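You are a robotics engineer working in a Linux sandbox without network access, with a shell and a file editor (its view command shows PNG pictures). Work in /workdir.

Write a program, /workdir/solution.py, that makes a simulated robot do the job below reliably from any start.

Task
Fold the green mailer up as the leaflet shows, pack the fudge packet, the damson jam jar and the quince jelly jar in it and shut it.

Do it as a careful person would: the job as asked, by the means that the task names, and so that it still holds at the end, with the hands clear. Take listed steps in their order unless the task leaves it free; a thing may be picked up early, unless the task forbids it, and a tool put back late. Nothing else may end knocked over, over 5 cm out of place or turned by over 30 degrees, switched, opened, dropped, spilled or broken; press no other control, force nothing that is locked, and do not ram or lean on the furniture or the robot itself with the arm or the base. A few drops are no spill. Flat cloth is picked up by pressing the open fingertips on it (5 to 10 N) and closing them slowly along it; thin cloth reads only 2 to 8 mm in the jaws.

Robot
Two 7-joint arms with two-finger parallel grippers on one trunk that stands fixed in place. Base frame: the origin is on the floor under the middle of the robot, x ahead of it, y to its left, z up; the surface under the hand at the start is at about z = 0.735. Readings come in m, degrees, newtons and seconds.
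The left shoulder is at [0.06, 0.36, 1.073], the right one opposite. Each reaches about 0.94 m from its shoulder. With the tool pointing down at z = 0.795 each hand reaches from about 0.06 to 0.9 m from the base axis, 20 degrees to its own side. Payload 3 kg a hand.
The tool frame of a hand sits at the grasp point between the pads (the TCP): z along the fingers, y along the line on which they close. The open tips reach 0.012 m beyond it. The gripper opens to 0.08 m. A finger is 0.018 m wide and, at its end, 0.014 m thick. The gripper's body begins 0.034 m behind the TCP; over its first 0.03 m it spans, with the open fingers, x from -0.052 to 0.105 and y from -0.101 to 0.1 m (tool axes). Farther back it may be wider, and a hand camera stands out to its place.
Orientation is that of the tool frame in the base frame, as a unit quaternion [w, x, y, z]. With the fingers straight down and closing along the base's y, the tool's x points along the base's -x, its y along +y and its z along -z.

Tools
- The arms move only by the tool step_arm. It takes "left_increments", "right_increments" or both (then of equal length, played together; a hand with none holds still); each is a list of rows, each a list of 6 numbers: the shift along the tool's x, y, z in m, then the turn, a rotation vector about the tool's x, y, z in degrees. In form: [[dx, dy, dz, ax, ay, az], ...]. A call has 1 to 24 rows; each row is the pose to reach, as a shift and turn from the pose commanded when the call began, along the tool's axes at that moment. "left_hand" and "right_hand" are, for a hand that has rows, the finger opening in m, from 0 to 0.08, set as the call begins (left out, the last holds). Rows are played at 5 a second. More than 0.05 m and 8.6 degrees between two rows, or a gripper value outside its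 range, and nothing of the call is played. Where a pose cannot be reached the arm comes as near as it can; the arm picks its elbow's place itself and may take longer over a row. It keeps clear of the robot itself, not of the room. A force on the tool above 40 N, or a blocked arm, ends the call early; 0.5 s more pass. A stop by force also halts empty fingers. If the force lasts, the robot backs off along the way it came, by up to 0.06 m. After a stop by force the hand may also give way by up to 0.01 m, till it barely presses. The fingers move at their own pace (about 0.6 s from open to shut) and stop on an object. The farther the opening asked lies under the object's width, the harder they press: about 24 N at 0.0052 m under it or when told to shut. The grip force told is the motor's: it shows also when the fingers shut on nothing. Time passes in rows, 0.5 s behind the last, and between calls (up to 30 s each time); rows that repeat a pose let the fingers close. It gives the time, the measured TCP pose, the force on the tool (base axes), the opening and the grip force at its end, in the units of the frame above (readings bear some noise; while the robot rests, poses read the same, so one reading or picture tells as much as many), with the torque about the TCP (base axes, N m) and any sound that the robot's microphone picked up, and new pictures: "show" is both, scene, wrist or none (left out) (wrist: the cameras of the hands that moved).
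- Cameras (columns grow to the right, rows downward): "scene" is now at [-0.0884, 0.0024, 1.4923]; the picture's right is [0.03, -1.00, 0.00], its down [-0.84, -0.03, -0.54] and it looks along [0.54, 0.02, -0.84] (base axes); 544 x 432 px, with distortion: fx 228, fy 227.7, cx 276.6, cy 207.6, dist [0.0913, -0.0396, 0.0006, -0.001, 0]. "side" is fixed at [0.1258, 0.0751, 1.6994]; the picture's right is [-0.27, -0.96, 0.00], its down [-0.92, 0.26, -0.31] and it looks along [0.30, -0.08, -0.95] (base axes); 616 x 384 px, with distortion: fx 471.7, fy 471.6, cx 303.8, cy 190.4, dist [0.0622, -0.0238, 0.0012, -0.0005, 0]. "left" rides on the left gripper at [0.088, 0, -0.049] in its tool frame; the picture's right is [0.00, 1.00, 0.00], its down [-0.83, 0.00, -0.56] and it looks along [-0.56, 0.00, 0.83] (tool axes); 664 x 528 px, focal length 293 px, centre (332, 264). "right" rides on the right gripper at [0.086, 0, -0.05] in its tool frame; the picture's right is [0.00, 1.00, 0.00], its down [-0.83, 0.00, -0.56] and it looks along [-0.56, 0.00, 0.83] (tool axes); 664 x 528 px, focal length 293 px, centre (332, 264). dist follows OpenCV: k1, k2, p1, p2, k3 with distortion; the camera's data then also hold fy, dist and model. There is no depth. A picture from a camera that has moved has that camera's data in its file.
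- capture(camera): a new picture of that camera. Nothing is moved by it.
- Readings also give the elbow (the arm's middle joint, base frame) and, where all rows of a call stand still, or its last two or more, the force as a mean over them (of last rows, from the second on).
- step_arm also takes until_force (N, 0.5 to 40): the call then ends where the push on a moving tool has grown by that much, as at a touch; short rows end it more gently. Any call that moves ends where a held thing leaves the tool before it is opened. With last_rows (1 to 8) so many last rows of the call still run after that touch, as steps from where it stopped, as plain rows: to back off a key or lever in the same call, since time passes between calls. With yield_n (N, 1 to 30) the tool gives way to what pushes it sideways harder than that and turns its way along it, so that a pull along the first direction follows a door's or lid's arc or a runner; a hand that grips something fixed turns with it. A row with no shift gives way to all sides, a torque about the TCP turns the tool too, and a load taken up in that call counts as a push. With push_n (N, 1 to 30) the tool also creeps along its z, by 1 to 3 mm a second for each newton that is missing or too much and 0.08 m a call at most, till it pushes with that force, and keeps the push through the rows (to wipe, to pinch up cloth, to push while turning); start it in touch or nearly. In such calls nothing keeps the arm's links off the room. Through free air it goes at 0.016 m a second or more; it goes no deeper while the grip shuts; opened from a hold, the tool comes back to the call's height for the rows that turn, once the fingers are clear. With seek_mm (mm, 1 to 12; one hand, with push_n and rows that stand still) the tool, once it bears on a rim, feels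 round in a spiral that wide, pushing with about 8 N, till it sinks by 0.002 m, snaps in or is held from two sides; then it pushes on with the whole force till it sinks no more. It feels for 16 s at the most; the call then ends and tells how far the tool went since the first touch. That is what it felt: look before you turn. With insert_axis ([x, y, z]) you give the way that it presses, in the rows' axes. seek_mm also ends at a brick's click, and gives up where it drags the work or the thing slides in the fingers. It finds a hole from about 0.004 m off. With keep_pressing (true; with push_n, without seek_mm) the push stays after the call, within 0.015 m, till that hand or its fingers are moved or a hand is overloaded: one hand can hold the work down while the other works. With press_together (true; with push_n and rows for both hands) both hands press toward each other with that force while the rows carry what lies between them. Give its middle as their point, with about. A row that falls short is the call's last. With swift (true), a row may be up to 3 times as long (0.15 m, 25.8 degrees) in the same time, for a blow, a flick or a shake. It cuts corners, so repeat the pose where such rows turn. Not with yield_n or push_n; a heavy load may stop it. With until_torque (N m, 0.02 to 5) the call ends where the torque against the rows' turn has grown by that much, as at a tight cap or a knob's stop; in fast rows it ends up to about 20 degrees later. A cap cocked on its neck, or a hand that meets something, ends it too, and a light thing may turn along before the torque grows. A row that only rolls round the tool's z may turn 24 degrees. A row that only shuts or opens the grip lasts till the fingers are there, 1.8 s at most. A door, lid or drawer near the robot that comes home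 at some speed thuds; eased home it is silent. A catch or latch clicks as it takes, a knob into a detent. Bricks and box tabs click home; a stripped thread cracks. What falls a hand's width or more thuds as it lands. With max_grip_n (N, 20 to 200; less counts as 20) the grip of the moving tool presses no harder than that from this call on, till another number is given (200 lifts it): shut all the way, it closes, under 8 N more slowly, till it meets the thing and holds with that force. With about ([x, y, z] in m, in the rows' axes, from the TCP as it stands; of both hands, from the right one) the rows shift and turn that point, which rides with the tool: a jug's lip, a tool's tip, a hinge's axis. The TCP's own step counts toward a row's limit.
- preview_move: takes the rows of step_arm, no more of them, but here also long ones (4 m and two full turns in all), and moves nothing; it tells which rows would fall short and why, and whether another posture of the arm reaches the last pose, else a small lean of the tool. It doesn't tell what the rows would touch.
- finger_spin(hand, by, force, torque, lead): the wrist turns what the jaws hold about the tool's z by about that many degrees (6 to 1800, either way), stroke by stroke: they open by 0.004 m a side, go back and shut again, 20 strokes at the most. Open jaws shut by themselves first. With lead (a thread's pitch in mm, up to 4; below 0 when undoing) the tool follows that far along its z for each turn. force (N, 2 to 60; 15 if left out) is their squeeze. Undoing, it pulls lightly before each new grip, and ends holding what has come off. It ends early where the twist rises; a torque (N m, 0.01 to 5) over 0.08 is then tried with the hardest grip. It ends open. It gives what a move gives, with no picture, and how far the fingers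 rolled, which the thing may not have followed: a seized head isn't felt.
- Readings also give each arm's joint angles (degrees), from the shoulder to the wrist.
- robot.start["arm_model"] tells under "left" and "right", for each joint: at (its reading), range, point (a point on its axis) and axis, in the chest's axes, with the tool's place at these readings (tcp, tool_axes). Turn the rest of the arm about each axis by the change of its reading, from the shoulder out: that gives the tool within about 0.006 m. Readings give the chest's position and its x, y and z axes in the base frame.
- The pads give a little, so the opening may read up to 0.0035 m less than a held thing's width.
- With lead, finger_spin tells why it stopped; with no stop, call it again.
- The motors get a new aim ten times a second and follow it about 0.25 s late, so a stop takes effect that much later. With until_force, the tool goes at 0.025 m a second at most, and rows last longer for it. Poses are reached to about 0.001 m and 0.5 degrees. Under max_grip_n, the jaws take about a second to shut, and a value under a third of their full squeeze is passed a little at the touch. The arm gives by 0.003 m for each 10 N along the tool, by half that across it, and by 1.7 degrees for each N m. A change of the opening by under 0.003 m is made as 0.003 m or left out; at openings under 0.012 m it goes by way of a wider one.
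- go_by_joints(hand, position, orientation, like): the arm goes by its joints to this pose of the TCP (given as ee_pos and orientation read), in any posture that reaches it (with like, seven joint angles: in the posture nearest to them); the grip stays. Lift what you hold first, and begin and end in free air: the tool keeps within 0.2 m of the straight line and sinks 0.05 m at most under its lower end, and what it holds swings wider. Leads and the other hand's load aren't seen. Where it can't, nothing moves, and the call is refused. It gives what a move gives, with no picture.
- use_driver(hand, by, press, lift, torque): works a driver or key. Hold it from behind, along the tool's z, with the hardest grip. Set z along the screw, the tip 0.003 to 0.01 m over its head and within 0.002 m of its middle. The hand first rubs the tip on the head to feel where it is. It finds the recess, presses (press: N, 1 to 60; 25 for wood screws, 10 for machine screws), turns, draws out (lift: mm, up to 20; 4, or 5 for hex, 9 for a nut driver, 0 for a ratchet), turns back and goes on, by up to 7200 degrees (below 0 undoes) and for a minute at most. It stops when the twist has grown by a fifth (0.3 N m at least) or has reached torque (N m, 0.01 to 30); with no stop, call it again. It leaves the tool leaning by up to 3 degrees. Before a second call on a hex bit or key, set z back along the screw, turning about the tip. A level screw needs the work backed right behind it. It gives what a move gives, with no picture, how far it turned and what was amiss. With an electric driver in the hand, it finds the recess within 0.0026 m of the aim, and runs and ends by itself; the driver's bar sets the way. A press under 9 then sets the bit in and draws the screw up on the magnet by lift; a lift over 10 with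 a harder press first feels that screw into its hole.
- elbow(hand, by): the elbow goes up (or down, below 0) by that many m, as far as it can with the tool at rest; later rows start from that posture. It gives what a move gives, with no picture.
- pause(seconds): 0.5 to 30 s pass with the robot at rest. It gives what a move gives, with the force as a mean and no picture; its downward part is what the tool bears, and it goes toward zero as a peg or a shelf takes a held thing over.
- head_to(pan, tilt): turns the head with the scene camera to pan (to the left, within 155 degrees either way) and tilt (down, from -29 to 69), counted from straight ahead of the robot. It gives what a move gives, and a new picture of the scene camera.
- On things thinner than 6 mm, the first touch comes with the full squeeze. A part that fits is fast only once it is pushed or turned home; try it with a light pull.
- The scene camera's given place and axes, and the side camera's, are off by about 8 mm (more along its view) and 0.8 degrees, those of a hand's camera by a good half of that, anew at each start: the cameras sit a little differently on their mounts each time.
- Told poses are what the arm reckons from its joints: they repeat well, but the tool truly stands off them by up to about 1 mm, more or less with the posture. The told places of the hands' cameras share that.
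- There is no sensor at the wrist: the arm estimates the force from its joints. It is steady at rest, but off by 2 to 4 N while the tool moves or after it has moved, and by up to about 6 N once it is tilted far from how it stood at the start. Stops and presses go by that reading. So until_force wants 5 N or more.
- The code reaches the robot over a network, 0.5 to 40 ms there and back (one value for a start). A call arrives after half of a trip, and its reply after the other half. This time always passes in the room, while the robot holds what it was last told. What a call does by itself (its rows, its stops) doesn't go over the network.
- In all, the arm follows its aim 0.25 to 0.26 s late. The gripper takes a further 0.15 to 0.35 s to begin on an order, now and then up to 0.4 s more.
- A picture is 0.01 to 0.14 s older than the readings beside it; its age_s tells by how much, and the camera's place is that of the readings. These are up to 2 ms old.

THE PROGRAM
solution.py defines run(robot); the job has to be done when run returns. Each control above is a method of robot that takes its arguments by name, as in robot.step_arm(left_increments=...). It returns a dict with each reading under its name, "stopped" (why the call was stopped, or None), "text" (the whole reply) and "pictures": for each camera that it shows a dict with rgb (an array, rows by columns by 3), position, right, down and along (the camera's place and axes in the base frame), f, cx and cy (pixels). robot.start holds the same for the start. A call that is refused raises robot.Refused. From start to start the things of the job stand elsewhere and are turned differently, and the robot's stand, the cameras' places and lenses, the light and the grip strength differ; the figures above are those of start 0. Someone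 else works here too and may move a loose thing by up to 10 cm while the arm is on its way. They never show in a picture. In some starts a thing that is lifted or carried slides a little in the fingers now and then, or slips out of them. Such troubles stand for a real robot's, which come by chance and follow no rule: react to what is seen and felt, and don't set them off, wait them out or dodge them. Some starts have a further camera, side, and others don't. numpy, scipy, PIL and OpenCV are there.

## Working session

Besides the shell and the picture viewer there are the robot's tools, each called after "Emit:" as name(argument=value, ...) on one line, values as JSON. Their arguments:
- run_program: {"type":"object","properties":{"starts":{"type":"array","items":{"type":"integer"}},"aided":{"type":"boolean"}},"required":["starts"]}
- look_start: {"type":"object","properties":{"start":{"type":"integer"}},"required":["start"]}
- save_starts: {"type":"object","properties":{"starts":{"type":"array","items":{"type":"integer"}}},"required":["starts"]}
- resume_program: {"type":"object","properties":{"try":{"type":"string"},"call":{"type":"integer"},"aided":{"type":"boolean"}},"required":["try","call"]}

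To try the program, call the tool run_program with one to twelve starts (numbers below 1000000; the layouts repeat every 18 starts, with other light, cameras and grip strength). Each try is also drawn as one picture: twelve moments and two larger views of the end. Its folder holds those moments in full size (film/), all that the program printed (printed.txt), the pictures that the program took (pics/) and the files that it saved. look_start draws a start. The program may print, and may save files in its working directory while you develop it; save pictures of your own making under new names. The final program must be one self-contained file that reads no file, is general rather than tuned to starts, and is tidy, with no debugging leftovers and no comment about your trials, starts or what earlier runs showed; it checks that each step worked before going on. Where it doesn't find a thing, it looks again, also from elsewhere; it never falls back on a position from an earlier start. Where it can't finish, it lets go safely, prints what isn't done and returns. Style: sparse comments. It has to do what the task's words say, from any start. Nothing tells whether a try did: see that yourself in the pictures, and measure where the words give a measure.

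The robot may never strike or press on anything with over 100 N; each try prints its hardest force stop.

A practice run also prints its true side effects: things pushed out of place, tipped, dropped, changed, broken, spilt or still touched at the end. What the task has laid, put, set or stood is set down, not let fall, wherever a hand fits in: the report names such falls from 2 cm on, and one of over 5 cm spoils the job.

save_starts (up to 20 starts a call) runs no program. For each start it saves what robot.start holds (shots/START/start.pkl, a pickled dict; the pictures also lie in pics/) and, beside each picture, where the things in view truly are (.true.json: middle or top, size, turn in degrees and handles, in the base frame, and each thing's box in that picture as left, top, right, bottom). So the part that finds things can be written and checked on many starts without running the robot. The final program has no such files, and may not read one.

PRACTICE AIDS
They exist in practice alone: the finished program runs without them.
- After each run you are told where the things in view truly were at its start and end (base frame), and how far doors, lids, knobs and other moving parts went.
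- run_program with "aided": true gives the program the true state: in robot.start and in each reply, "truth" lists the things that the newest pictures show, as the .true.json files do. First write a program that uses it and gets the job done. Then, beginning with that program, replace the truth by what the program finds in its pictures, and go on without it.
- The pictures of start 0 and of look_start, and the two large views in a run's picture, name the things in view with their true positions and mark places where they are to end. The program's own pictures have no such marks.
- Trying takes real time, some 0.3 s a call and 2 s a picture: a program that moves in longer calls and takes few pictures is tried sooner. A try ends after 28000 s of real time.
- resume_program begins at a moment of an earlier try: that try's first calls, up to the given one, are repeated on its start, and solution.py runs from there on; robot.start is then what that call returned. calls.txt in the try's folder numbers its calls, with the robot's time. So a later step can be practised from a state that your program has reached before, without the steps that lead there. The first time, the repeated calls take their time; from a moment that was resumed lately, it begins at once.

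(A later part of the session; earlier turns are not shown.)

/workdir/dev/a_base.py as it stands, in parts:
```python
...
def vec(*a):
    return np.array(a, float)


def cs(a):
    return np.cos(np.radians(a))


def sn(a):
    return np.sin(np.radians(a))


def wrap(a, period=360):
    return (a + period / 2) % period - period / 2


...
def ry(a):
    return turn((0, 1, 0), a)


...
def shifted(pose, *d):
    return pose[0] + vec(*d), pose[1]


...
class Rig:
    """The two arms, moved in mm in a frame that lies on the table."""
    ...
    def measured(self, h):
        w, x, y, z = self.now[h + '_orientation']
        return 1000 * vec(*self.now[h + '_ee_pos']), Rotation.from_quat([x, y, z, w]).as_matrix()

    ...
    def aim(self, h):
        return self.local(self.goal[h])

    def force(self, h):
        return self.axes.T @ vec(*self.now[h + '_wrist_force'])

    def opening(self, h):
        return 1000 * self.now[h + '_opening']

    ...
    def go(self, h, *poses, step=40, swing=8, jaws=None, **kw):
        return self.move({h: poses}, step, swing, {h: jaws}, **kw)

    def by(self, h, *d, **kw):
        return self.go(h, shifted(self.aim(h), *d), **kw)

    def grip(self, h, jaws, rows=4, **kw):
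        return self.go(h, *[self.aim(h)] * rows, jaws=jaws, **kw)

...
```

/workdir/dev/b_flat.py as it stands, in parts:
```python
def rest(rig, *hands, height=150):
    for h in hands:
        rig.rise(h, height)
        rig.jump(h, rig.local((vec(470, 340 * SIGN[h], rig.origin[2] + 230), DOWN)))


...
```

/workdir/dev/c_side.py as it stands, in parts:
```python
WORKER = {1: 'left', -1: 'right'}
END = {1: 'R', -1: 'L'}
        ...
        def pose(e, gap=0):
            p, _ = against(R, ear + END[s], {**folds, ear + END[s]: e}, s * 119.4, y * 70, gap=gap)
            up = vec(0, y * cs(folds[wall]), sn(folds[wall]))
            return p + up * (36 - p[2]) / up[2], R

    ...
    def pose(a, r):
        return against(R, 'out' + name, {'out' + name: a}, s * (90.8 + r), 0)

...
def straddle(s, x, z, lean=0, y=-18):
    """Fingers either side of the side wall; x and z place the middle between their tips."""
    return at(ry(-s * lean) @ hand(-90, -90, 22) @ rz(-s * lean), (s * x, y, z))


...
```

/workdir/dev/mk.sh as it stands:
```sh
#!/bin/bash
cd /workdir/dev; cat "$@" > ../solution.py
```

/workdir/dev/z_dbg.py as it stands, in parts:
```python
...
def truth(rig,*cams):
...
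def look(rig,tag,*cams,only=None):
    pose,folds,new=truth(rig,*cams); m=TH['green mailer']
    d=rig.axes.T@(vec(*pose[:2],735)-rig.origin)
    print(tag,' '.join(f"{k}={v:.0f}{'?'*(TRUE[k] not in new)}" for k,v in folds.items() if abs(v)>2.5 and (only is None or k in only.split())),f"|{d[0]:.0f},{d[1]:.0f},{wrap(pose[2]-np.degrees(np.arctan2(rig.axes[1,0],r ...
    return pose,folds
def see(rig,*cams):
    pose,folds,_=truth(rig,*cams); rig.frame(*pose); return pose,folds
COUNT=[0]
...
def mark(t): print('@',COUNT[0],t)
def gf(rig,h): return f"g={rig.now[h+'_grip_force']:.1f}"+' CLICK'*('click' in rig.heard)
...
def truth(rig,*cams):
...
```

```bash
cd /workdir/dev; cat z_dbg.py; cat b_flat.py; cat c_side.py; cat m7.py
```

```text
TRUE={'base':'green mailer','front':'front wall','back':'back wall','lid':'lid','flap':'tuck flap'}
for n,w in(('L','left'),('R','right')):
    for k,v in(('fear','front ear'),('bear','back ear'),('out','outer wall'),('top','wall top'),('in','inner wall'),('wing','lid wing')): TRUE[k+n]=w+' '+v
MID={'base':(0,0),'front':(0,-80),'back':(0,80.6),'lid':(0,159.4)}
for n,s in(('L',-1),('R',1)):
    for k,v in(('fear',(108.8,-79)),('bear',(108.8,79)),('out',(122.4,0)),('top',(157.3,0)),('in',(191.3,0)),('wing',(102.5,159.1))): MID[k+n]=(s*v[0],v[1])
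TH={}
def trace(rig,reply):
    if 'as was asked' in (reply['stopped'] or ''): return
    ex=[l for l in reply['text'].split('\n') if not l.startswith(('time','left_','right_','chest','head','left joints','right joints','stops so','truth'))]
    print('  MSG',' | '.join(ex)[:260]); say(rig,'  ',*HANDS)
def say(rig,tag,*hs):
    for h in hs: print(f"{tag} {h[0]} p={rig.pose(h)[0].round().astype(int)} F={rig.force(h).round().astype(int)} o={rig.opening(h):.0f} q={np.round(rig.now[h+'_joint angles']).astype(int)}".replace('  ',' '))
def truth(rig,*cams):
    new={}
    for c in cams or ('scene',):
        for x in rig.call('capture',camera=c).get('truth') or (): new[x['name'].replace('green mailer ','')]=x
    TH.update(new)
    folds={k:TH[v]['now'] for k,v in TRUE.items() if 'now' in TH.get(v,{})}
    def fresh(k): return k=='base' or (TRUE[k] in new and fresh(HINGES[k][0]))
    ks=[k for k in MID if TRUE[k] in new and fresh(k)]
    m=TH.get('green mailer')
    if len(ks)<2: return (m['centre'][0]*1000,m['centre'][1]*1000,m['yaw']),folds,new
    P=np.array([on(k,folds,*MID[k])[:2] for k in ks]); Q=np.array([new[TRUE[k]]['centre'][:2] for k in ks])*1000
    a=(P-P.mean(0))@[1,1j]; b=(Q-Q.mean(0))@[1,1j]; yaw=np.degrees(np.angle((b*a.conj()).sum()))
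    return (*(Q.mean(0)-rz(yaw)[:2,:2]@P.mean(0)),yaw),folds,new
def look(rig,tag,*cams,only=None):
    pose,folds,new=truth(rig,*cams); m=TH['green mailer']
    d=rig.axes.T@(vec(*pose[:2],735)-rig.origin)
    print(tag,' '.join(f"{k}={v:.0f}{'?'*(TRUE[k] not in new)}" for k,v in folds.items() if abs(v)>2.5 and (only is None or k in only.split())),f"|{d[0]:.0f},{d[1]:.0f},{wrap(pose[2]-np.degrees(np.arctan2(rig.axes[1,0],rig.axes[0,0]))):.1f}",f"t{m['tilt']}"*(m['tilt']>0))
    return pose,folds
def see(rig,*cams):
    pose,folds,_=truth(rig,*cams); rig.frame(*pose); return pose,folds
COUNT=[0]
_call=Rig.call
def _counted(self,name,**kw):
    COUNT[0]+=1; return _call(self,name,**kw)
Rig.call=_counted
def mark(t): print('@',COUNT[0],t)
def gf(rig,h): return f"g={rig.now[h+'_grip_force']:.1f}"+' CLICK'*('click' in rig.heard)
_truth=truth
def truth(rig,*cams):
    pose,folds,new=_truth(rig,*cams)
    if 'back wall' not in new:
        for k in('bearL','bearR'):
            if TRUE[k] in new:
                c=rz(-pose[2])@(vec(*new[TRUE[k]]['centre'])*1000-vec(*pose[:2],735))
                folds['back']=min(np.arange(20,110,.5),key=lambda a:np.linalg.norm(on(k,{**folds,'back':a},*MID[k])-c)); new['back wall']=0
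    return pose,folds,new


def rest(rig, *hands, height=150):
    for h in hands:
        rig.rise(h, height)
        rig.jump(h, rig.local((vec(470, 340 * SIGN[h], rig.origin[2] + 230), DOWN)))


def slide_blank(rig, target):
    """Two fingertips turn and slide the flat blank, stroke by stroke."""
    hub = vec(0, 40, 0)
    for _ in range(8):
        (x, y, yaw), _ = see(rig)
        left = wrap(target[2] - yaw)
        if abs(left) < 3 and np.hypot(target[0] - x, target[1] - y) < 10:
            return
        a = left / max(1, np.ceil(abs(left) / 60))
        rig.frame()
        start, end = vec(x, y, 0) + rz(yaw) @ hub, vec(*target[:2], 0) + rz(target[2]) @ hub

        def poses(t, z):
            line = a * (t - .5)
            return {h: at(hand(180 + line, line + 90 * SIGN[h], 8),
                          start + (end - start) * t + rz(line) @ vec(0, 115 * SIGN[h], z), y=14 * SIGN[h]) for h in HANDS}

        def play(*marks, **kw):
            rig.move({h: [poses(*m)[h] for m in marks] for h in HANDS}, **kw)

        for h in HANDS:
            rig.jump(h, poses(0, 120)[h])
        play((0, 12), jaws=dict.fromkeys(HANDS, 0))
        play((0, -2), step=3)
        play(*[(t, -2) for t in np.linspace(0, 1, 13)], step=10)
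        play((1, 10), (1, 120))
        rest(rig, *HANDS)
        look(rig,'slid')
    raise Trouble('the blank did not slide into place')


def hold_down(rig, h, point, toward, force=18, jaws=45):
    """Presses two fingertips on flat card, with the wrist leaning out of the way."""
    R = hand(toward + 180, toward, 45)
    rig.travel(h, at(R, (*point, 15), -9), 150, jaws)
    rig.go(h, at(R, (*point, 3 - force / 2.4), -9), step=3)


def pad(lean, y, z):
    """The pose that puts the lower edge of the outer open finger's pad there."""
    return at(hand(180, -90, lean), (40, y, z), y=-40)


def lift_edge(rig):
    """A pad bears on the front edge and carries it up until the back crease keeps it off the table."""
    rig.travel('right', pad(3, -124, 7), 100, 80)
    floor = rig.probe('right', (0, 0, -2.5), 5)[2] - pad(3, 0, 0)[0][2]
    rig.go('right', pad(3, -121, floor + .1))
    crease = rig.probe('right', (0, 2.5, 0), 7)[1] - pad(3, 0, 0)[0][1] + 160.3

    def arc(a):
        r = 161 - np.interp(a, (0, 30), (3, 5))
        return pad(3, crease - r * cs(a), floor + .1 + r * sn(a))

    rig.go('right', arc(0), step=1)
    rig.go('right', *map(arc, np.r_[1:8, 8:49:2]), shifted(arc(48), 0, -30, 6), step=8)
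    return crease - 49


def wall_pose(base, wall, height=47, x=40, camera=180):
    """The pose that holds the front wall at one slope while the base is rolled up to another."""
    p = vec(x, 49 - 98 * cs(base) - height * cs(wall), 1.5 + 98 * sn(base) + height * sn(wall))
    return p, rx(90 - wall) @ hand(camera)


def scoop_wall(rig):
    """The same finger goes under the raised edge, carries it up, and the jaws shut on the wall."""
    def under(a, lean):
        return pad(lean, 49 - 161 * cs(a) + 27 * sn(lean), 161 * sn(a) - 27 * cs(lean))

    rig.travel('right', pad(40, -150, 14), 80, swivel=0)
    rig.go('right', pad(40, -102, 14), *[under(a, 42) for a in (14, 20, 26, 33)], step=8)
    look(rig,'under','right'); say(rig,'under','right')
    rig.grip('right', 0)


def roll(rig, height, *slopes, **kw):
    """Carries the held front wall through these pairs of base and wall slopes."""
    path = [wall_pose(*(np.array(a) + t * np.subtract(b, a)), height)
            for a, b in zip(slopes, slopes[1:]) for t in np.linspace(0, 1, 9)[1:]]
    rig.go('right', *path, step=10, swing=5, **kw)


def crease_back(rig):
    """Rolls the base up over the lid, and returns how high up the front wall is held."""
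    _, y, z = rig.pose('right')[0]
    height = np.hypot(49 - y, z - 1.5) - 98
    roll(rig, height, (47, 48), (74, 72), (44, 48))
    rig.by('left', 0, 0, 20, step=10)
    hold_down(rig, 'left', (-45, 198), 90, 15, 70)
    roll(rig, height, (44, 48), (92, 86))
    height = rig.probe('right', (0, 0, -2.5), 9, 7)[2] - 99.5
    print('height',height); look(rig,'92','right','scene')
    roll(rig, height, (92, 86), (118, 100), strict=False)
    say(rig,'122',*HANDS); look(rig,'122','right','scene')
    roll(rig, height, (108, 95), (70, 70))
    return height


WORKER = {1: 'left', -1: 'right'}
END = {1: 'R', -1: 'L'}


def front_grip(s, slope, height=47):
    """Holds the front wall at the end away from side s."""
    return on('front', {'front': slope}, -s * 68, -49 - height), rx(90 - slope) @ hand(90 + 90 * s, 90 + 90 * s, 25)


def drawn_back(pose, by):
    return pose[0] - by * pose[1][:, 2], pose[1]


def take_front(rig, s, slope):
    h, held = WORKER[-s], max(slope, 62)
    R = front_grip(s, held)[1]
    rig.travel(h, (front_grip(s, slope, 95)[0], R), 200, 40, 25)
    rig.go(h, (front_grip(s, slope)[0], R), step=10)
    rig.grip(h, 0)
    rig.go(h, front_grip(s, held), step=5)


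def let_go(rig, h, jaws=40):
    rig.grip(h, jaws, 3)
    up = np.cross((1, 0, 0), rig.aim(h)[1][:, 1])
    rig.by(h, *(60 * up * np.sign(up[2])), step=20)


def carry(rig, h, target):
    """Moves the held mailer to a place and heading."""
    held, yaw = rig.aim(h), np.degrees(np.arctan2(rig.axes[1, 0], rig.axes[0, 0]))
    start, path = vec(*rig.origin[:2], yaw), []
    way = vec(*target) - start
    way[2] = wrap(way[2])
    for t in np.linspace(0, 1, 13):
        rig.frame(*(start + t * way))
        path.append(rig.world(shifted(held, 0, 0, 4)))
    rig.go(h, *map(rig.local, path), held, step=20)


def sideways(s, lean=58):
    return hand(90 + 90 * s, 90 - 90 * s, lean)


def fold_ears(rig, s, folds):
    h, R = WORKER[s], sideways(s)
    for ear, wall, y in (('bear', 'back', 1), ('fear', 'front', -1)):
        def pose(e, gap=0):
            p, _ = against(R, ear + END[s], {**folds, ear + END[s]: e}, s * 119.4, y * 70, gap=gap)
            up = vec(0, y * cs(folds[wall]), sn(folds[wall]))
            return p + up * (36 - p[2]) / up[2], R

        before = shifted(pose(0, 16), s * 40, 0, 3)
        if y > 0:
            rig.travel(h, before, 150, 0)
        else:
            rig.go(h, before)
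        rig.go(h, pose(0, 16), *map(pose, range(10, 121, 10)), step=8)
        rig.by(h, s * 65, 0, 5)


def raise_side(rig, s, folds):
    h, other, R, name = WORKER[s], WORKER[-s], sideways(s), END[s]

    def pose(a, r):
        return against(R, 'out' + name, {'out' + name: a}, s * (90.8 + r), 0)

    rig.go(h, at(R, (s * 250, 0, 45)))
    rig.by(other, 0, 0, 75, step=15)
    rig.go(h, at(R, (s * 250, 0, 27)), at(R, (s * 190, 0, 27)), step=20)
    rig.by(other, 0, 0, -75, step=10)
    rig.go(h, *[pose(a, np.interp(a, (20, 40, 55, 90), (100, 88, 66, 52))) for a in range(20, 121, 5)], step=10)
    rig.call('pause', seconds=25)
    look(rig,'up',h,'scene')
    rig.go(h, shifted(pose(120, 52), s * 70, 0, 60), at(R, (s * 230, 0, 140)))


def lid_push(s, slope, back=0):
    """One open finger bears on the outside of the wing away from side s."""
    R = hand(90 + 90 * s, 90 + 90 * s, 40)
    return at(R, on('back', {'back': slope}, -s * 88, 174) - vec(0, 28, 0) - back * R[:, 2])


def raise_lid(rig, s, slope):
    h = WORKER[-s]
    rig.travel(h, shifted(lid_push(s, slope, 60), 0, 28, 0), 220, 56)
    rig.go(h, shifted(lid_push(s, slope), 0, 28, 0), step=15)
    rig.go(h, *[lid_push(s, a) for a in np.linspace(slope + 8, 94, 10)], step=6)


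def straddle(s, x, z, lean=0, y=-18):
    """Fingers either side of the side wall; x and z place the middle between their tips."""
    return at(ry(-s * lean) @ hand(-90, -90, 22) @ rz(-s * lean), (s * x, y, z))


def hook(rig, s):
    h = WORKER[s]
    rig.travel(h, straddle(s, 212, 107), 200, 64, 25)
    rig.go(h, *[straddle(s, x, z) for x, z in ((129, 107), (112, 101), (102, 88), (98, 73), (94, 58), (88, 50))],
           straddle(s, 88, 42, 5), step=10)
    look(rig,'over',h,'scene',only=ONLY); say(rig,'',h)
ONLY='front back lid flap outL topL inL'
def run(robot):
    rig=Rig(robot); COUNT[0]=242; s=-1; A,B=WORKER[s],WORKER[-s]; _,f=see(rig,"left","right","scene")
    def st(t):
        h=' | '.join(l for l in rig.heard.split('\n') if l and not l.startswith(('time','left_','right_','chest','head','left joints','right joints','stops so','truth')))[:200]
        _,f=look(rig,t,'left','right','scene',only=ONLY); o=f['outL']; t=o+f['topL']; i=t+f['inL']
        print(f"   t={rig.now['time']} tab={90.83+63.02*cs(o)+6.78*cs(t)+63.9*cs(i):.2f},{1.5+63.02*sn(o)+6.78*sn(t)+63.9*sn(i):.2f}",gf(rig,A),f"My={(rig.axes.T@rig.now[A+'_moment'])[1]:.2f}",rig.pose(A)[0].round(),rig.force(A).round(),round(rig.opening(A),1),h)
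    rig.by(A,0,3,-2,step=2)
    rig.grip(A,26,5)
    p,R=rig.aim(A); piv=vec(-11,-49,64)
    def un(a): Q=ry(s*a); rig.go(A,(piv+Q@(p-piv)+vec(-1.5,0,0),Q@R),step=1,swing=1); st(f'a{a}')
    un(3.3)
    mark('down')
    rig.grip(A,0,1,max_grip_n=20); st('shut')
    rig.grip(A,13,1); st('j13')
    rig.by(A,0,0,-2); st('more')
```

```bash
cd /workdir/dev; cat > m7.py <<'EOF'
ONLY='front back lid flap outL topL inL'
def run(robot):
    rig=Rig(robot); COUNT[0]=242; s=-1; A,B=WORKER[s],WORKER[-s]; _,f=see(rig,"left","right","scene")
    def st(t):
        h=' | '.join(l for l in rig.heard.split('\n') if l and not l.startswith(('time','left_','right_','chest','head','left joints','right joints','stops so','truth')))[:200]
        _,f=look(rig,t,'left','right','scene',only=ONLY); o=f['outL']; t=o+f['topL']; i=t+f['inL']
        print(f"   tab={90.83+63.02*cs(o)+6.78*cs(t)+63.9*cs(i):.2f},{1.5+63.02*sn(o)+6.78*sn(t)+63.9*sn(i):.2f}",gf(rig,A),f"My={(rig.axes.T@rig.now[A+'_moment'])[1]:.2f}",rig.pose(A)[0].round(),rig.force(A).round(),round(rig.opening(A),1),h)
    rig.by(A,0,3,-2,step=2)
    rig.grip(A,26,5)
    p,R=rig.aim(A); piv=vec(-11,-49,64)
    def un(a,dz=0): Q=ry(s*a); rig.go(A,(piv+Q@(p-piv)+vec(-1.5,0,dz),Q@R),step=1,swing=1); st(f'a{a}')
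    un(2.3)
    mark('down')
    rig.grip(A,0,1,max_grip_n=20); st('shut')
    un(3.3); un(4.3); un(5); un(5,-1); un(5,-2)
EOF
./mk.sh a_base.py z_dbg.py b_flat.py c_side.py m7.py; cat last.sh
```

```text
#!/bin/bash
d=$(ls -d /workdir/runs/* | tail -1); echo $d; cat $d/printed.txt
```

Emit:
resume_program(try="074_start4", call=242, aided=true)

```text
start 4: the program crashed; ended at 413 s after 10 calls; force stops 1, the hardest at 40 N; side effects: treat fudge broken; treat box left side is still touched; treat box left inner is still touched; picture: runs/080_start4/film.png
truly, at the start (base frame, m): green mailer middle [0.458, 0.042, 0.736], turned 40.0 degrees; fudge packet middle [0.344, -0.242, 0.744], turned 117.0 degrees; green mailer inside top [0.455, 0.046, 0.738], turned 40.0 degrees; damson jam jar middle [0.414, 0.286, 0.755], turned -87.0 degrees; quince jelly jar middle [0.563, 0.285, 0.755], turned -8.0 degrees; green mailer left front ear middle [0.424, -0.088, 0.736], turned to -0.0 degrees (shut 90.0, open 0.0); green mailer left outer wall middle [0.363, -0.036, 0.736], turned to -0.0 degrees (shut 90.0, open 0.0); green mailer left wall top middle [0.336, -0.058, 0.736], turned to -0.0 degrees (shut 90.0, open 0.0); green mailer left inner wall middle [0.31, -0.079, 0.736], turned to -0.0 degrees (shut 90.0, open 0.0); green mailer front wall middle [0.509, -0.019, 0.736], turned to 0.0 degrees (shut 90.0, open 0.0); green mailer right inner wall middle [0.605, 0.164, 0.736], turned to -0.0 degrees (shut 90.0, open 0.0); green mailer left back ear middle [0.324, 0.034, 0.736], turned to 0.0 degrees (shut 90.0, open 0.0); green mailer right wall top middle [0.579, 0.143, 0.736], turned to -0.0 degrees (shut 90.0, open 0.0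); green mailer right lid wing middle [0.435, 0.23, 0.736], turned to 0.0 degrees (shut 90.0, open 0.0); green mailer right back ear middle [0.491, 0.173, 0.736], turned to 0.0 degrees (shut 90.0, open 0.0); green mailer back wall middle [0.406, 0.105, 0.736], turned to -0.0 degrees (shut 90.0, open 0.0)
truly, at the end (base frame, m): green mailer middle [0.473, 0.0, 0.737], turned 87.0 degrees; fudge packet middle [0.42, -0.44, 0.744], turned -180.0 degrees; damson jam jar middle [0.381, 0.47, 0.755], turned -87.0 degrees; quince jelly jar middle [0.5, 0.47, 0.755], turned -8.0 degrees; green mailer left front ear middle [0.496, -0.088, 0.766], turned to 89.5 degrees (shut 90.0, open 0.0); green mailer left inner wall middle [0.47, -0.084, 0.772], turned to 111.2 degrees (shut 90.0, open 0.0); green mailer left outer wall middle [0.469, -0.09, 0.769], turned to 90.0 degrees (shut 90.0, open 0.0); green mailer right lid wing middle [0.435, 0.105, 0.848], turned to 1.1 degrees (shut 90.0, open 0.0); green mailer left wall top middle [0.47, -0.087, 0.802], turned to 68.8 degrees (shut 90.0, open 0.0); green mailer right inner wall middle [0.481, 0.143, 0.823], turned to 1.1 degrees (shut 90.0, open 0.0); green mailer right wall top middle [0.48, 0.126, 0.794], turned to 0.1 degrees (shut 90.0, open 0.0); green mailer front wall middle [0.522, -0.002, 0.768], turned to 91.3 degrees (shut 90.0, open 0.0); green mailer left lid wing middle [0.425, -0.1, 0.848], turned to 0.0 degrees (shut 90.0, open 0.0); green mailer lid middle [0.429, 0.002, 0.849], turned to 0.9 degrees (shut 90.0, open 0.0); green mailer right outer wall middle [0.478, 0.108, 0.764], turned to 58.3 degrees (shut 90.0, open 0.0); green mailer tuck flap middle [0.434, 0.002, 0.924], turned to 0.1 degrees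 (shut 90.0, open 0.0)
truly, parts that move: green mailer left front ear turns from 90 (shut) to 0 (open) degrees: -0 at the start, -0 to 89.5 on the way, 89.5 at the end; green mailer left outer wall turns from 90 (shut) to 0 (open) degrees: -0 at the start, -0 to 90 on the way, 90 at the end; green mailer left wall top turns from 90 (shut) to 0 (open) degrees: -0 at the start, -0 to 71.2 on the way, 68.8 at the end; green mailer left inner wall turns from 90 (shut) to 0 (open) degrees: -0 at the start, -0 to 111.2 on the way, 111.2 at the end; green mailer front wall turns from 90 (shut) to 0 (open) degrees: 0 at the start, 0 to 91.3 on the way, 91.3 at the end; green mailer right inner wall turns from 90 (shut) to 0 (open) degrees: -0 at the start, -0 to 1.1 on the way, 1.1 at the end; green mailer left back ear turns from 90 (shut) to 0 (open) degrees: 0 at the start, 0 to 89.5 on the way, 89.5 at the end; green mailer right wall top turns from 90 (shut) to 0 (open) degrees: -0 at the start, -0 to 0.1 on the way, 0.1 at the end
a2.3 front=91 lid=6 outL=89 topL=71 inL=94 back=91 |0,-0,-0.3 
   tab=68.59,5.24 g=0.1 My=-0.49 [-85. -20.  41.] [ 1. -3. 20.] 25.9 
@ 251 down
  MSG stopped in row 1 (right hand): the force on the tool passed its limit at 40 N (the readings are from after the stop); the commanded pose is now the measured one
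  l p=[ 97 11 136] F=[0 1 2] o=56 q=[ 34  8  -5 144  84  35 -135]
  r p=[-88 -20 41] F=[2 0 4] o=10 q=[  6  34  23 120  -7  48 -143]
Traceback (most recent call last):
  File "solution.py", line 534, in run
    rig.grip(A,0,1,max_grip_n=20); st('shut')
    ~~~~~~~~^^^^^^^^^^^^^^^^^^^^^
  File "solution.py", line 195, in grip
    return self.go(h, *[self.aim(h)] * rows, jaws=jaws, **kw)
           ~~~~~~~^^^^^^^^^^^^^^^^^^^^^^^^^^^^^^^^^^^^^^^^^^^
  File "solution.py", line 189, in go
    return self.move({h: poses}, step, swing, {h: jaws}, **kw)
           ~~~~~~~~~^^^^^^^^^^^^^^^^^^^^^^^^^^^^^^^^^^^^^^^^^^
  File "solution.py", line 180, in move
    raise Trouble('the arm met something')
<run_path>.Trouble: the arm met something
```

```bash
cd /workdir/dev; cat >> z_dbg.py <<'EOF'
ONLY='front back lid flap outL topL inL'
def st(rig,s,t):
    A=WORKER[s]; e=END[s]
    h=' | '.join(l for l in rig.heard.split('\n') if l and not l.startswith(('time','left_','right_','chest','head','left joints','right joints','stops so','truth')))[:160]
    F=rig.force(A).round(); M=(rig.axes.T@rig.now[A+'_moment']).round(2); g=gf(rig,A)
    pose,f,new=truth(rig,'left','right','scene'); o=f['out'+e]; t2=o+f['top'+e]; i=t2+f['in'+e]
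    d=rig.axes.T@(vec(*pose[:2],735)-rig.origin)
    print(t,f"f{f['front']:.0f} b{f['back']:.0f} l{f['lid']:.0f} o{o:.1f} t{f['top'+e]:.1f} tab={90.83+63.02*cs(o)+6.78*cs(t2)+63.9*cs(i):.2f},{1.5+63.02*sn(o)+6.78*sn(t2)+63.9*sn(i):.1f}",g,f"op{rig.opening(A):.1f}",rig.pose(A)[0].round(),F,M,f"box{d[0]:.0f},{d[1]:.0f},{wrap(pose[2]-np.degrees(np.arctan2(rig.axes[1,0],rig.axes[0,0]))):.1f}",h)
    return f
EOF
cat > m7.py <<'EOF'
def run(robot):
    rig=Rig(robot); COUNT[0]=242; s=-1; A,B=WORKER[s],WORKER[-s]; _,f=see(rig,"left","right","scene")
    rig.by(A,0,3,-2,step=2)
    rig.grip(A,26,5)
    p,R=rig.aim(A); piv=vec(-11,-49,64)
    def un(a,dz=0): Q=ry(s*a); rig.go(A,(piv+Q@(p-piv)+vec(-1.5,0,dz),Q@R),step=1,swing=1); st(rig,s,f'a{a}')
    un(3.3)
    p=rig.aim(A)[0]; R0=straddle(s,0,0)[1]
    rig.go(A,(p+vec(-1,0,1),R0),step=1,swing=1); st(rig,s,'square')
    rig.by(B,0,25,0,step=5); st(rig,s,'B off')
    rig.by(B,60,30,60); rest(rig,B); st(rig,s,'P')
    mark('P'); print(rig.aim(A)[0])
EOF
./mk.sh a_base.py z_dbg.py b_flat.py c_side.py m7.py
```

```text
(no output)
```

Emit:
resume_program(try="074_start4", call=242, aided=true)

```text
start 4: the program ran to its end; ended at 419 s after 22 calls; force stops 0; side effects: treat fudge broken; treat box left inner is still touched; treat box left roll is still touched; picture: runs/081_start4/film.png
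truly, at the start (base frame, m): green mailer middle [0.458, 0.042, 0.736], turned 40.0 degrees; fudge packet middle [0.344, -0.242, 0.744], turned 117.0 degrees; green mailer inside top [0.455, 0.046, 0.738], turned 40.0 degrees; damson jam jar middle [0.414, 0.286, 0.755], turned -87.0 degrees; quince jelly jar middle [0.563, 0.285, 0.755], turned -8.0 degrees; green mailer left front ear middle [0.424, -0.088, 0.736], turned to -0.0 degrees (shut 90.0, open 0.0); green mailer left outer wall middle [0.363, -0.036, 0.736], turned to -0.0 degrees (shut 90.0, open 0.0); green mailer left wall top middle [0.336, -0.058, 0.736], turned to -0.0 degrees (shut 90.0, open 0.0); green mailer left inner wall middle [0.31, -0.079, 0.736], turned to -0.0 degrees (shut 90.0, open 0.0); green mailer front wall middle [0.509, -0.019, 0.736], turned to 0.0 degrees (shut 90.0, open 0.0); green mailer right inner wall middle [0.605, 0.164, 0.736], turned to -0.0 degrees (shut 90.0, open 0.0); green mailer left back ear middle [0.324, 0.034, 0.736], turned to 0.0 degrees (shut 90.0, open 0.0); green mailer right wall top middle [0.579, 0.143, 0.736], turned to -0.0 degrees (shut 90.0, open 0.0); green mailer right lid wing middle [0.435, 0.23, 0.736], turned to 0.0 degrees (shut 90.0, open 0.0); green mailer right back ear middle [0.491, 0.173, 0.736], turned to 0.0 degrees (shut 90.0, open 0.0); green mailer back wall middle [0.406, 0.105, 0.736], turned to -0.0 degrees (shut 90.0, open 0.0)
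truly, at the end (base frame, m): green mailer middle [0.467, -0.001, 0.737], turned 91.0 degrees; fudge packet middle [0.42, -0.44, 0.744], turned -180.0 degrees; damson jam jar middle [0.381, 0.47, 0.755], turned -87.0 degrees; quince jelly jar middle [0.5, 0.47, 0.755], turned -8.0 degrees; green mailer left front ear middle [0.501, -0.088, 0.769], turned to 89.1 degrees (shut 90.0, open 0.0); green mailer left inner wall middle [0.469, -0.079, 0.772], turned to 90.1 degrees (shut 90.0, open 0.0); green mailer left outer wall middle [0.469, -0.093, 0.768], turned to 88.9 degrees (shut 90.0, open 0.0); green mailer left wall top middle [0.469, -0.09, 0.8], turned to 75.6 degrees (shut 90.0, open 0.0); green mailer front wall middle [0.521, 0.0, 0.767], turned to 81.6 degrees (shut 90.0, open 0.0); green mailer left lid wing middle [0.424, -0.105, 0.846], turned to 0.0 degrees (shut 90.0, open 0.0); green mailer back wall middle [0.419, -0.003, 0.768], turned to 91.3 degrees (shut 90.0, open 0.0); green mailer lid middle [0.422, -0.003, 0.847], turned to 1.4 degrees (shut 90.0, open 0.0); green mailer right front ear middle [0.497, 0.088, 0.769], turned to 87.2 degrees (shut 90.0, open 0.0); green mailer tuck flap middle [0.425, -0.003, 0.922], turned to 0.1 degrees (shut 90.0, open 0.0); green mailer right back ear middle [0.438, 0.086, 0.766], turned to 87.5 degrees (shut 90.0, open 0.0); green mailer right outer wall middle [0.464, 0.106, 0.763], turned to 58.3 degrees (shut 90.0, open 0.0)
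truly, parts that move: green mailer left front ear turns from 90 (shut) to 0 (open) degrees: -0 at the start, -0 to 89.4 on the way, 89.1 at the end; green mailer left outer wall turns from 90 (shut) to 0 (open) degrees: -0 at the start, -0 to 89.3 on the way, 88.9 at the end; green mailer left wall top turns from 90 (shut) to 0 (open) degrees: -0 at the start, -0 to 75.6 on the way, 75.6 at the end; green mailer left inner wall turns from 90 (shut) to 0 (open) degrees: -0 at the start, -0 to 107.7 on the way, 90.1 at the end; green mailer front wall turns from 90 (shut) to 0 (open) degrees: 0 at the start, 0 to 90.3 on the way, 81.6 at the end; green mailer right inner wall turns from 90 (shut) to 0 (open) degrees: -0 at the start, -0 to 1.1 on the way, 1.1 at the end; green mailer left back ear turns from 90 (shut) to 0 (open) degrees: 0 at the start, 0 to 89.4 on the way, 89.4 at the end; green mailer right wall top turns from 90 (shut) to 0 (open) degrees: -0 at the start, -0 to 0.1 on the way, 0.1 at the end
a3.3 f90 b90 l6 o88.8 t75.4 tab=67.91,5.0 g=0.1 op25.7 [-84. -20.  40.] [ 1. -2. 22.] [-0.46 -0.2  -0.1 ] box0,-0,-0.2 
square f82 b91 l5 o88.9 t75.6 tab=68.86,4.6 g=0.5 op25.9 [-86. -20.  41.] [ 2. -2. 21.] [-0.28  0.15 -0.06] box0,-1,-0.5 
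B off f82 b91 l1 o88.9 t75.6 tab=68.75,4.7 g=0.3 op25.9 [-86. -19.  41.] [ 2. -1. 21.] [-0.34  0.13  0.02] box-0,-0,-0.5 
P f82 b91 l1 o88.9 t75.6 tab=68.54,4.7 g=0.4 op25.9 [-86. -19.  41.] [ 1. -0. 21.] [-0.36  0.06  0.01] box-0,0,-0.3 
@ 264 P
[-86.60295215 -19.39745047  37.94704092]
```

```bash
cd /workdir/dev; ./last.sh
```

```text
/workdir/runs/081_start4
a3.3 f90 b90 l6 o88.8 t75.4 tab=67.91,5.0 g=0.1 op25.7 [-84. -20.  40.] [ 1. -2. 22.] [-0.46 -0.2  -0.1 ] box0,-0,-0.2 
square f82 b91 l5 o88.9 t75.6 tab=68.86,4.6 g=0.5 op25.9 [-86. -20.  41.] [ 2. -2. 21.] [-0.28  0.15 -0.06] box0,-1,-0.5 
B off f82 b91 l1 o88.9 t75.6 tab=68.75,4.7 g=0.3 op25.9 [-86. -19.  41.] [ 2. -1. 21.] [-0.34  0.13  0.02] box-0,-0,-0.5 
P f82 b91 l1 o88.9 t75.6 tab=68.54,4.7 g=0.4 op25.9 [-86. -19.  41.] [ 1. -0. 21.] [-0.36  0.06  0.01] box-0,0,-0.3 
@ 264 P
[-86.60295215 -19.39745047  37.94704092]
```

```bash
cd /workdir/dev; cat > m7.py <<'EOF'
def run(robot):
    rig=Rig(robot); COUNT[0]=264; s=-1; A,B=WORKER[s],WORKER[-s]; _,f=see(rig,"left","right","scene")
    S=lambda t: st(rig,s,t)
    rig.by(A,0,0,-3); S('0')
    rig.grip(A,20,4); S('20')
    rig.by(A,0,0,3,step=1); S('up')
    rig.grip(A,16,4); S('16')
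    rig.by(A,0,0,1,step=1); S('up')
    mark('pre')
    rig.grip(A,0,4,max_grip_n=20); S('shut')
    rig.by(A,0,0,-3,step=1); S('press')
    mark('pressed')
    p=shifted(rig.pose(A),0,0,-6)
    rig.goal[A]=rig.measured(A)
    rig.go(A,*[p]*8,jaws=15); S('open')
    rig.by(A,0,0,-2,step=1); S('more')
EOF
./mk.sh a_base.py z_dbg.py b_flat.py c_side.py m7.py
```

```text
(no output)
```

Emit:
resume_program(try="081_start4", call=264, aided=true)

```text
start 4: the program crashed; ended at 429 s after 32 calls; force stops 1, the hardest at 46 N; side effects: treat fudge broken; treat box left side is still touched; treat box left inner is still touched; treat box left roll is still touched; picture: runs/082_start4/film.png
truly, at the start (base frame, m): green mailer middle [0.458, 0.042, 0.736], turned 40.0 degrees; fudge packet middle [0.344, -0.242, 0.744], turned 117.0 degrees; green mailer inside top [0.455, 0.046, 0.738], turned 40.0 degrees; damson jam jar middle [0.414, 0.286, 0.755], turned -87.0 degrees; quince jelly jar middle [0.563, 0.285, 0.755], turned -8.0 degrees; green mailer left front ear middle [0.424, -0.088, 0.736], turned to -0.0 degrees (shut 90.0, open 0.0); green mailer left outer wall middle [0.363, -0.036, 0.736], turned to -0.0 degrees (shut 90.0, open 0.0); green mailer left wall top middle [0.336, -0.058, 0.736], turned to -0.0 degrees (shut 90.0, open 0.0); green mailer left inner wall middle [0.31, -0.079, 0.736], turned to -0.0 degrees (shut 90.0, open 0.0); green mailer front wall middle [0.509, -0.019, 0.736], turned to 0.0 degrees (shut 90.0, open 0.0); green mailer right inner wall middle [0.605, 0.164, 0.736], turned to -0.0 degrees (shut 90.0, open 0.0); green mailer left back ear middle [0.324, 0.034, 0.736], turned to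 0.0 degrees (shut 90.0, open 0.0); green mailer right wall top middle [0.579, 0.143, 0.736], turned to -0.0 degrees (shut 90.0, open 0.0); green mailer right lid wing middle [0.435, 0.23, 0.736], turned to 0.0 degrees (shut 90.0, open 0.0); green mailer right back ear middle [0.491, 0.173, 0.736], turned to 0.0 degrees (shut 90.0, open 0.0); green mailer back wall middle [0.406, 0.105, 0.736], turned to -0.0 degrees (shut 90.0, open 0.0)
truly, at the end (base frame, m): green mailer middle [0.467, -0.001, 0.737], turned 92.0 degrees; fudge packet middle [0.42, -0.44, 0.744], turned -180.0 degrees; damson jam jar middle [0.381, 0.47, 0.755], turned -87.0 degrees; quince jelly jar middle [0.5, 0.47, 0.755], turned -8.0 degrees; green mailer left front ear middle [0.503, -0.088, 0.77], turned to 89.7 degrees (shut 90.0, open 0.0); green mailer left inner wall middle [0.47, -0.082, 0.771], turned to 99.4 degrees (shut 90.0, open 0.0); green mailer left outer wall middle [0.47, -0.093, 0.769], turned to 89.5 degrees (shut 90.0, open 0.0); green mailer left wall top middle [0.47, -0.089, 0.801], turned to 73.3 degrees (shut 90.0, open 0.0); green mailer front wall middle [0.522, 0.0, 0.767], turned to 79.7 degrees (shut 90.0, open 0.0); green mailer left lid wing middle [0.403, -0.106, 0.846], turned to 0.0 degrees (shut 90.0, open 0.0); green mailer back wall middle [0.413, -0.003, 0.769], turned to 79.7 degrees (shut 90.0, open 0.0); green mailer lid middle [0.4, -0.003, 0.846], turned to 0.2 degrees (shut 90.0, open 0.0); green mailer right front ear middle [0.499, 0.088, 0.77], turned to 87.2 degrees (shut 90.0, open 0.0); green mailer right back ear middle [0.432, 0.088, 0.77], turned to 80.5 degrees (shut 90.0, open 0.0); green mailer right outer wall middle [0.465, 0.106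, 0.764], turned to 58.3 degrees (shut 90.0, open 0.0); green mailer tuck flap middle [0.388, -0.004, 0.92], turned to 0.1 degrees (shut 90.0, open 0.0)
truly, parts that move: green mailer left front ear turns from 90 (shut) to 0 (open) degrees: -0 at the start, -0 to 89.7 on the way, 89.7 at the end; green mailer left outer wall turns from 90 (shut) to 0 (open) degrees: -0 at the start, -0 to 89.5 on the way, 89.5 at the end; green mailer left wall top turns from 90 (shut) to 0 (open) degrees: -0 at the start, -0 to 79.9 on the way, 73.3 at the end; green mailer left inner wall turns from 90 (shut) to 0 (open) degrees: -0 at the start, -0 to 107.7 on the way, 99.4 at the end; green mailer front wall turns from 90 (shut) to 0 (open) degrees: 0 at the start, 0 to 90.3 on the way, 79.7 at the end; green mailer right inner wall turns from 90 (shut) to 0 (open) degrees: -0 at the start, -0 to 1.1 on the way, 1.1 at the end; green mailer left back ear turns from 90 (shut) to 0 (open) degrees: 0 at the start, 0 to 89.4 on the way, 89.4 at the end; green mailer right wall top turns from 90 (shut) to 0 (open) degrees: -0 at the start, -0 to 0.1 on the way, 0.1 at the end
0 f82 b91 l1 o88.9 t75.8 tab=68.64,4.7 g=0.8 op25.7 [-86. -20.  41.] [ 0.  1. 28.] [-0.55  0.14  0.04] box0,-0,0.0 
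20 f80 b80 l0 o89.1 t79.9 tab=71.99,3.3 g=1.6 op20.1 [-85. -20.  40.] [ 1.  1. 27.] [-0.51  0.01 -0.08] box-0,0,0.1 
up f80 b80 l0 o89.1 t79.9 tab=71.99,3.3 g=2.0 op20.1 [-85. -20.  40.] [ 2. -1. 21.] [-0.37  0.03 -0.06] box-0,0,0.2 
16 f80 b80 l0 o89.1 t79.7 tab=71.99,3.3 g=10.0 op17.7 [-85. -20.  40.] [ 2. -1. 21.] [-0.42 -0.03  0.13] box-2,2,1.6 
up f80 b80 l0 o89.1 t79.7 tab=72.10,3.3 g=9.6 op17.7 [-85. -20.  40.] [ 3. -3. 18.] [-0.36 -0.04  0.11] box-2,2,1.6 
@ 287 pre
shut f80 b80 l0 o89.1 t78.5 tab=72.90,3.3 g=19.4 op16.8 [-85. -20.  40.] [ 2. -2. 18.] [-0.49 -0.2   0.3 ] box-1,1,1.3 
press f80 b80 l0 o89.1 t78.3 tab=72.90,3.3 g=18.8 op16.8 [-85. -20.  40.] [ 1.  1. 26.] [-0.56 -0.21  0.35] box-1,2,1.1 
@ 295 pressed
  MSG stopped in row 3 (right hand): the force on the tool passed its limit at 46 N (the readings are from after the stop); the commanded pose is now the measured one
  l p=[341 -12 230] F=[1 0 1] o=56 q=[ 0 -14  2 152  1 42  2]
  r p=[-86 -21 41] F=[0 1 4] o=25 q=[  5  35  25 119  -8  48 -148]
Traceback (most recent call last):
  File "solution.py", line 544, in run
    rig.go(A,*[p]*8,jaws=15); S('open')
    ~~~~~~^^^^^^^^^^^^^^^^^^
  File "solution.py", line 189, in go
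    return self.move({h: poses}, step, swing, {h: jaws}, **kw)
           ~~~~~~~~~^^^^^^^^^^^^^^^^^^^^^^^^^^^^^^^^^^^^^^^^^^
  File "solution.py", line 180, in move
    raise Trouble('the arm met something')
<run_path>.Trouble: the arm met something
```

```bash
cd /workdir/dev; ./last.sh
```

```text
/workdir/runs/082_start4
0 f82 b91 l1 o88.9 t75.8 tab=68.64,4.7 g=0.8 op25.7 [-86. -20.  41.] [ 0.  1. 28.] [-0.55  0.14  0.04] box0,-0,0.0 
20 f80 b80 l0 o89.1 t79.9 tab=71.99,3.3 g=1.6 op20.1 [-85. -20.  40.] [ 1.  1. 27.] [-0.51  0.01 -0.08] box-0,0,0.1 
up f80 b80 l0 o89.1 t79.9 tab=71.99,3.3 g=2.0 op20.1 [-85. -20.  40.] [ 2. -1. 21.] [-0.37  0.03 -0.06] box-0,0,0.2 
16 f80 b80 l0 o89.1 t79.7 tab=71.99,3.3 g=10.0 op17.7 [-85. -20.  40.] [ 2. -1. 21.] [-0.42 -0.03  0.13] box-2,2,1.6 
up f80 b80 l0 o89.1 t79.7 tab=72.10,3.3 g=9.6 op17.7 [-85. -20.  40.] [ 3. -3. 18.] [-0.36 -0.04  0.11] box-2,2,1.6 
@ 287 pre
shut f80 b80 l0 o89.1 t78.5 tab=72.90,3.3 g=19.4 op16.8 [-85. -20.  40.] [ 2. -2. 18.] [-0.49 -0.2   0.3 ] box-1,1,1.3 
press f80 b80 l0 o89.1 t78.3 tab=72.90,3.3 g=18.8 op16.8 [-85. -20.  40.] [ 1.  1. 26.] [-0.56 -0.21  0.35] box-1,2,1.1 
@ 295 pressed
  MSG stopped in row 3 (right hand): the force on the tool passed its limit at 46 N (the readings are from after the stop); the commanded pose is now the measured one
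  l p=[341 -12 230] F=[1 0 1] o=56 q=[ 0 -14  2 152  1 42  2]
  r p=[-86 -21 41] F=[0 1 4] o=25 q=[  5  35  25 119  -8  48 -148]
Traceback (most recent call last):
  File "solution.py", line 544, in run
    rig.go(A,*[p]*8,jaws=15); S('open')
    ~~~~~~^^^^^^^^^^^^^^^^^^
  File "solution.py", line 189, in go
    return self.move({h: poses}, step, swing, {h: jaws}, **kw)
           ~~~~~~~~~^^^^^^^^^^^^^^^^^^^^^^^^^^^^^^^^^^^^^^^^^^
  File "solution.py", line 180, in move
    raise Trouble('the arm met something')
<run_path>.Trouble: the arm met something
```

```bash
cd /workdir/dev; cat > m7.py <<'EOF'
def run(robot):
    rig=Rig(robot); COUNT[0]=264; s=-1; A,B=WORKER[s],WORKER[-s]; _,f=see(rig,"left","right","scene")
    S=lambda t: st(rig,s,t)
    rig.by(A,0,0,3,step=1); S('up')
    rig.grip(A,20,4); S('20')
    rig.by(A,0,0,2,step=1); S('up')
    mark('pre')
    rig.grip(A,9.5,4); S('shut')
    for i in range(6):
        rig.by(A,0,0,-2,step=1); S('press')
        if rig.force(A)[2]>27: break
EOF
./mk.sh a_base.py z_dbg.py b_flat.py c_side.py m7.py
```

```text
(no output)
```

Emit:
resume_program(try="081_start4", call=264, aided=true)

```text
start 4: the program ran to its end; ended at 428 s after 31 calls; force stops 0; side effects: treat fudge broken; treat box left side is still touched; treat box left inner is still touched; treat box left roll is still touched; picture: runs/083_start4/film.png
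truly, at the start (base frame, m): green mailer middle [0.458, 0.042, 0.736], turned 40.0 degrees; fudge packet middle [0.344, -0.242, 0.744], turned 117.0 degrees; green mailer inside top [0.455, 0.046, 0.738], turned 40.0 degrees; damson jam jar middle [0.414, 0.286, 0.755], turned -87.0 degrees; quince jelly jar middle [0.563, 0.285, 0.755], turned -8.0 degrees; green mailer left front ear middle [0.424, -0.088, 0.736], turned to -0.0 degrees (shut 90.0, open 0.0); green mailer left outer wall middle [0.363, -0.036, 0.736], turned to -0.0 degrees (shut 90.0, open 0.0); green mailer left wall top middle [0.336, -0.058, 0.736], turned to -0.0 degrees (shut 90.0, open 0.0); green mailer left inner wall middle [0.31, -0.079, 0.736], turned to -0.0 degrees (shut 90.0, open 0.0); green mailer front wall middle [0.509, -0.019, 0.736], turned to 0.0 degrees (shut 90.0, open 0.0); green mailer right inner wall middle [0.605, 0.164, 0.736], turned to -0.0 degrees (shut 90.0, open 0.0); green mailer left back ear middle [0.324, 0.034, 0.736], turned to 0.0 degrees (shut 90.0, open 0.0); green mailer right wall top middle [0.579, 0.143, 0.736], turned to -0.0 degrees (shut 90.0, open 0.0); green mailer right lid wing middle [0.435, 0.23, 0.736], turned to 0.0 degrees (shut 90.0, open 0.0); green mailer right back ear middle [0.491, 0.173, 0.736], turned to 0.0 degrees (shut 90.0, open 0.0); green mailer back wall middle [0.406, 0.105, 0.736], turned to -0.0 degrees (shut 90.0, open 0.0)
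truly, at the end (base frame, m): green mailer middle [0.47, -0.001, 0.736], turned 89.0 degrees; fudge packet middle [0.42, -0.44, 0.744], turned -180.0 degrees; damson jam jar middle [0.381, 0.47, 0.755], turned -87.0 degrees; quince jelly jar middle [0.5, 0.47, 0.755], turned -8.0 degrees; green mailer left front ear middle [0.501, -0.089, 0.77], turned to 89.9 degrees (shut 90.0, open 0.0); green mailer left inner wall middle [0.468, -0.085, 0.771], turned to 108.5 degrees (shut 90.0, open 0.0); green mailer left outer wall middle [0.468, -0.092, 0.768], turned to 89.9 degrees (shut 90.0, open 0.0); green mailer left wall top middle [0.468, -0.088, 0.801], turned to 70.2 degrees (shut 90.0, open 0.0); green mailer front wall middle [0.525, -0.002, 0.767], turned to 79.6 degrees (shut 90.0, open 0.0); green mailer left lid wing middle [0.399, -0.102, 0.845], turned to 0.0 degrees (shut 90.0, open 0.0); green mailer back wall middle [0.416, 0.001, 0.768], turned to 79.6 degrees (shut 90.0, open 0.0); green mailer lid middle [0.402, 0.001, 0.845], turned to 0.2 degrees (shut 90.0, open 0.0); green mailer right front ear middle [0.506, 0.087, 0.77], turned to 87.2 degrees (shut 90.0, open 0.0); green mailer right back ear middle [0.439, 0.091, 0.77], turned to 80.4 degrees (shut 90.0, open 0.0); green mailer tuck flap middle [0.388, 0.001, 0.919], turned to 0.1 degrees (shut 90.0, open 0.0); green mailer right outer wall middle [0.473, 0.107, 0.763], turned to 58.2 degrees (shut 90.0, open 0.0)
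truly, parts that move: green mailer left front ear turns from 90 (shut) to 0 (open) degrees: -0 at the start, -0 to 89.9 on the way, 89.9 at the end; green mailer left outer wall turns from 90 (shut) to 0 (open) degrees: -0 at the start, -0 to 89.9 on the way, 89.9 at the end; green mailer left wall top turns from 90 (shut) to 0 (open) degrees: -0 at the start, -0 to 78.5 on the way, 70.2 at the end; green mailer left inner wall turns from 90 (shut) to 0 (open) degrees: -0 at the start, -0 to 108.5 on the way, 108.5 at the end; green mailer front wall turns from 90 (shut) to 0 (open) degrees: 0 at the start, 0 to 81.6 on the way, 79.6 at the end; green mailer right inner wall turns from 90 (shut) to 0 (open) degrees: -0 at the start, -0 to -0 on the way, -0 at the end; green mailer left back ear turns from 90 (shut) to 0 (open) degrees: 0 at the start, 0 to 0 on the way, 0 at the end; green mailer right wall top turns from 90 (shut) to 0 (open) degrees: -0 at the start, -0 to -0 on the way, -0 at the end
up f82 b91 l1 o88.9 t75.4 tab=68.54,4.7 g=1.0 op25.9 [-86. -20.  41.] [ 1. -3. 14.] [-0.05  0.03 -0.02] box-0,0,-0.0 
20 f80 b80 l0 o89.1 t78.5 tab=72.90,3.3 g=0.7 op20.0 [-86. -19.  41.] [ 3. -3. 14.] [-0.08  0.14 -0.01] box-1,0,0.2 
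up f80 b80 l0 o89.1 t77.6 tab=71.72,3.6 g=0.6 op19.9 [-87. -18.  41.] [ 3. -2.  9.] [0.1  0.25 0.11] box-2,2,0.2 
@ 279 pre
shut f80 b80 l0 o89.8 t70.3 tab=82.89,3.0 g=9.5 op11.1 [-88. -18.  41.] [-0. -1. 10.] [-0.12  0.29 -0.02] box0,-3,-2.8 
press f80 b80 l0 o89.8 t70.3 tab=83.00,2.9 g=9.3 op11.1 [-88. -18.  41.] [-1.  1. 15.] [-0.21  0.31 -0.04] box0,-3,-2.9 
press f80 b80 l0 o89.8 t70.2 tab=83.01,3.0 g=9.8 op11.1 [-88. -18.  41.] [-2.  4. 22.] [-0.27  0.3  -0.02] box1,-3,-2.8 
press f80 b80 l0 o89.9 t70.2 tab=83.00,2.9 g=10.0 op11.1 [-88. -18.  41.] [-4.  6. 27.] [-0.22  0.24 -0.03] box1,-3,-2.9
```

```bash
cd /workdir/dev; ./last.sh
```

```text
/workdir/runs/083_start4
up f82 b91 l1 o88.9 t75.4 tab=68.54,4.7 g=1.0 op25.9 [-86. -20.  41.] [ 1. -3. 14.] [-0.05  0.03 -0.02] box-0,0,-0.0 
20 f80 b80 l0 o89.1 t78.5 tab=72.90,3.3 g=0.7 op20.0 [-86. -19.  41.] [ 3. -3. 14.] [-0.08  0.14 -0.01] box-1,0,0.2 
up f80 b80 l0 o89.1 t77.6 tab=71.72,3.6 g=0.6 op19.9 [-87. -18.  41.] [ 3. -2.  9.] [0.1  0.25 0.11] box-2,2,0.2 
@ 279 pre
shut f80 b80 l0 o89.8 t70.3 tab=82.89,3.0 g=9.5 op11.1 [-88. -18.  41.] [-0. -1. 10.] [-0.12  0.29 -0.02] box0,-3,-2.8 
press f80 b80 l0 o89.8 t70.3 tab=83.00,2.9 g=9.3 op11.1 [-88. -18.  41.] [-1.  1. 15.] [-0.21  0.31 -0.04] box0,-3,-2.9 
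press f80 b80 l0 o89.8 t70.2 tab=83.01,3.0 g=9.8 op11.1 [-88. -18.  41.] [-2.  4. 22.] [-0.27  0.3  -0.02] box1,-3,-2.8 
press f80 b80 l0 o89.9 t70.2 tab=83.00,2.9 g=10.0 op11.1 [-88. -18.  41.] [-4.  6. 27.] [-0.22  0.24 -0.03] box1,-3,-2.9 
```

```bash
cd /workdir/dev; cat > m7.py <<'EOF'
def run(robot):
    rig=Rig(robot); COUNT[0]=279; s=-1; A,B=WORKER[s],WORKER[-s]; _,f=see(rig,"left","right","scene")
    S=lambda t: st(rig,s,t)
    def press(n):
        for i in range(6):
            e=n-rig.force(A)[2]
            if abs(e)<1.5: break
            rig.by(A,0,0,-np.clip(e/3.2,-4,3),step=1)
            if 'click' in rig.heard: return True
    for n,op in((10,8),(4,9.5),(4,8),(10,6.5),(4,10.5)):
        press(n); rig.grip(A,op,4); S(f'{n},{op}')
        c=press(26); S('  pr')
        if c: break
        press(8); rig.grip(A,18,4); rig.goal[A]=rig.measured(A); press(2); S('  op')
EOF
./mk.sh a_base.py z_dbg.py b_flat.py c_side.py m7.py
```

```text
(no output)
```

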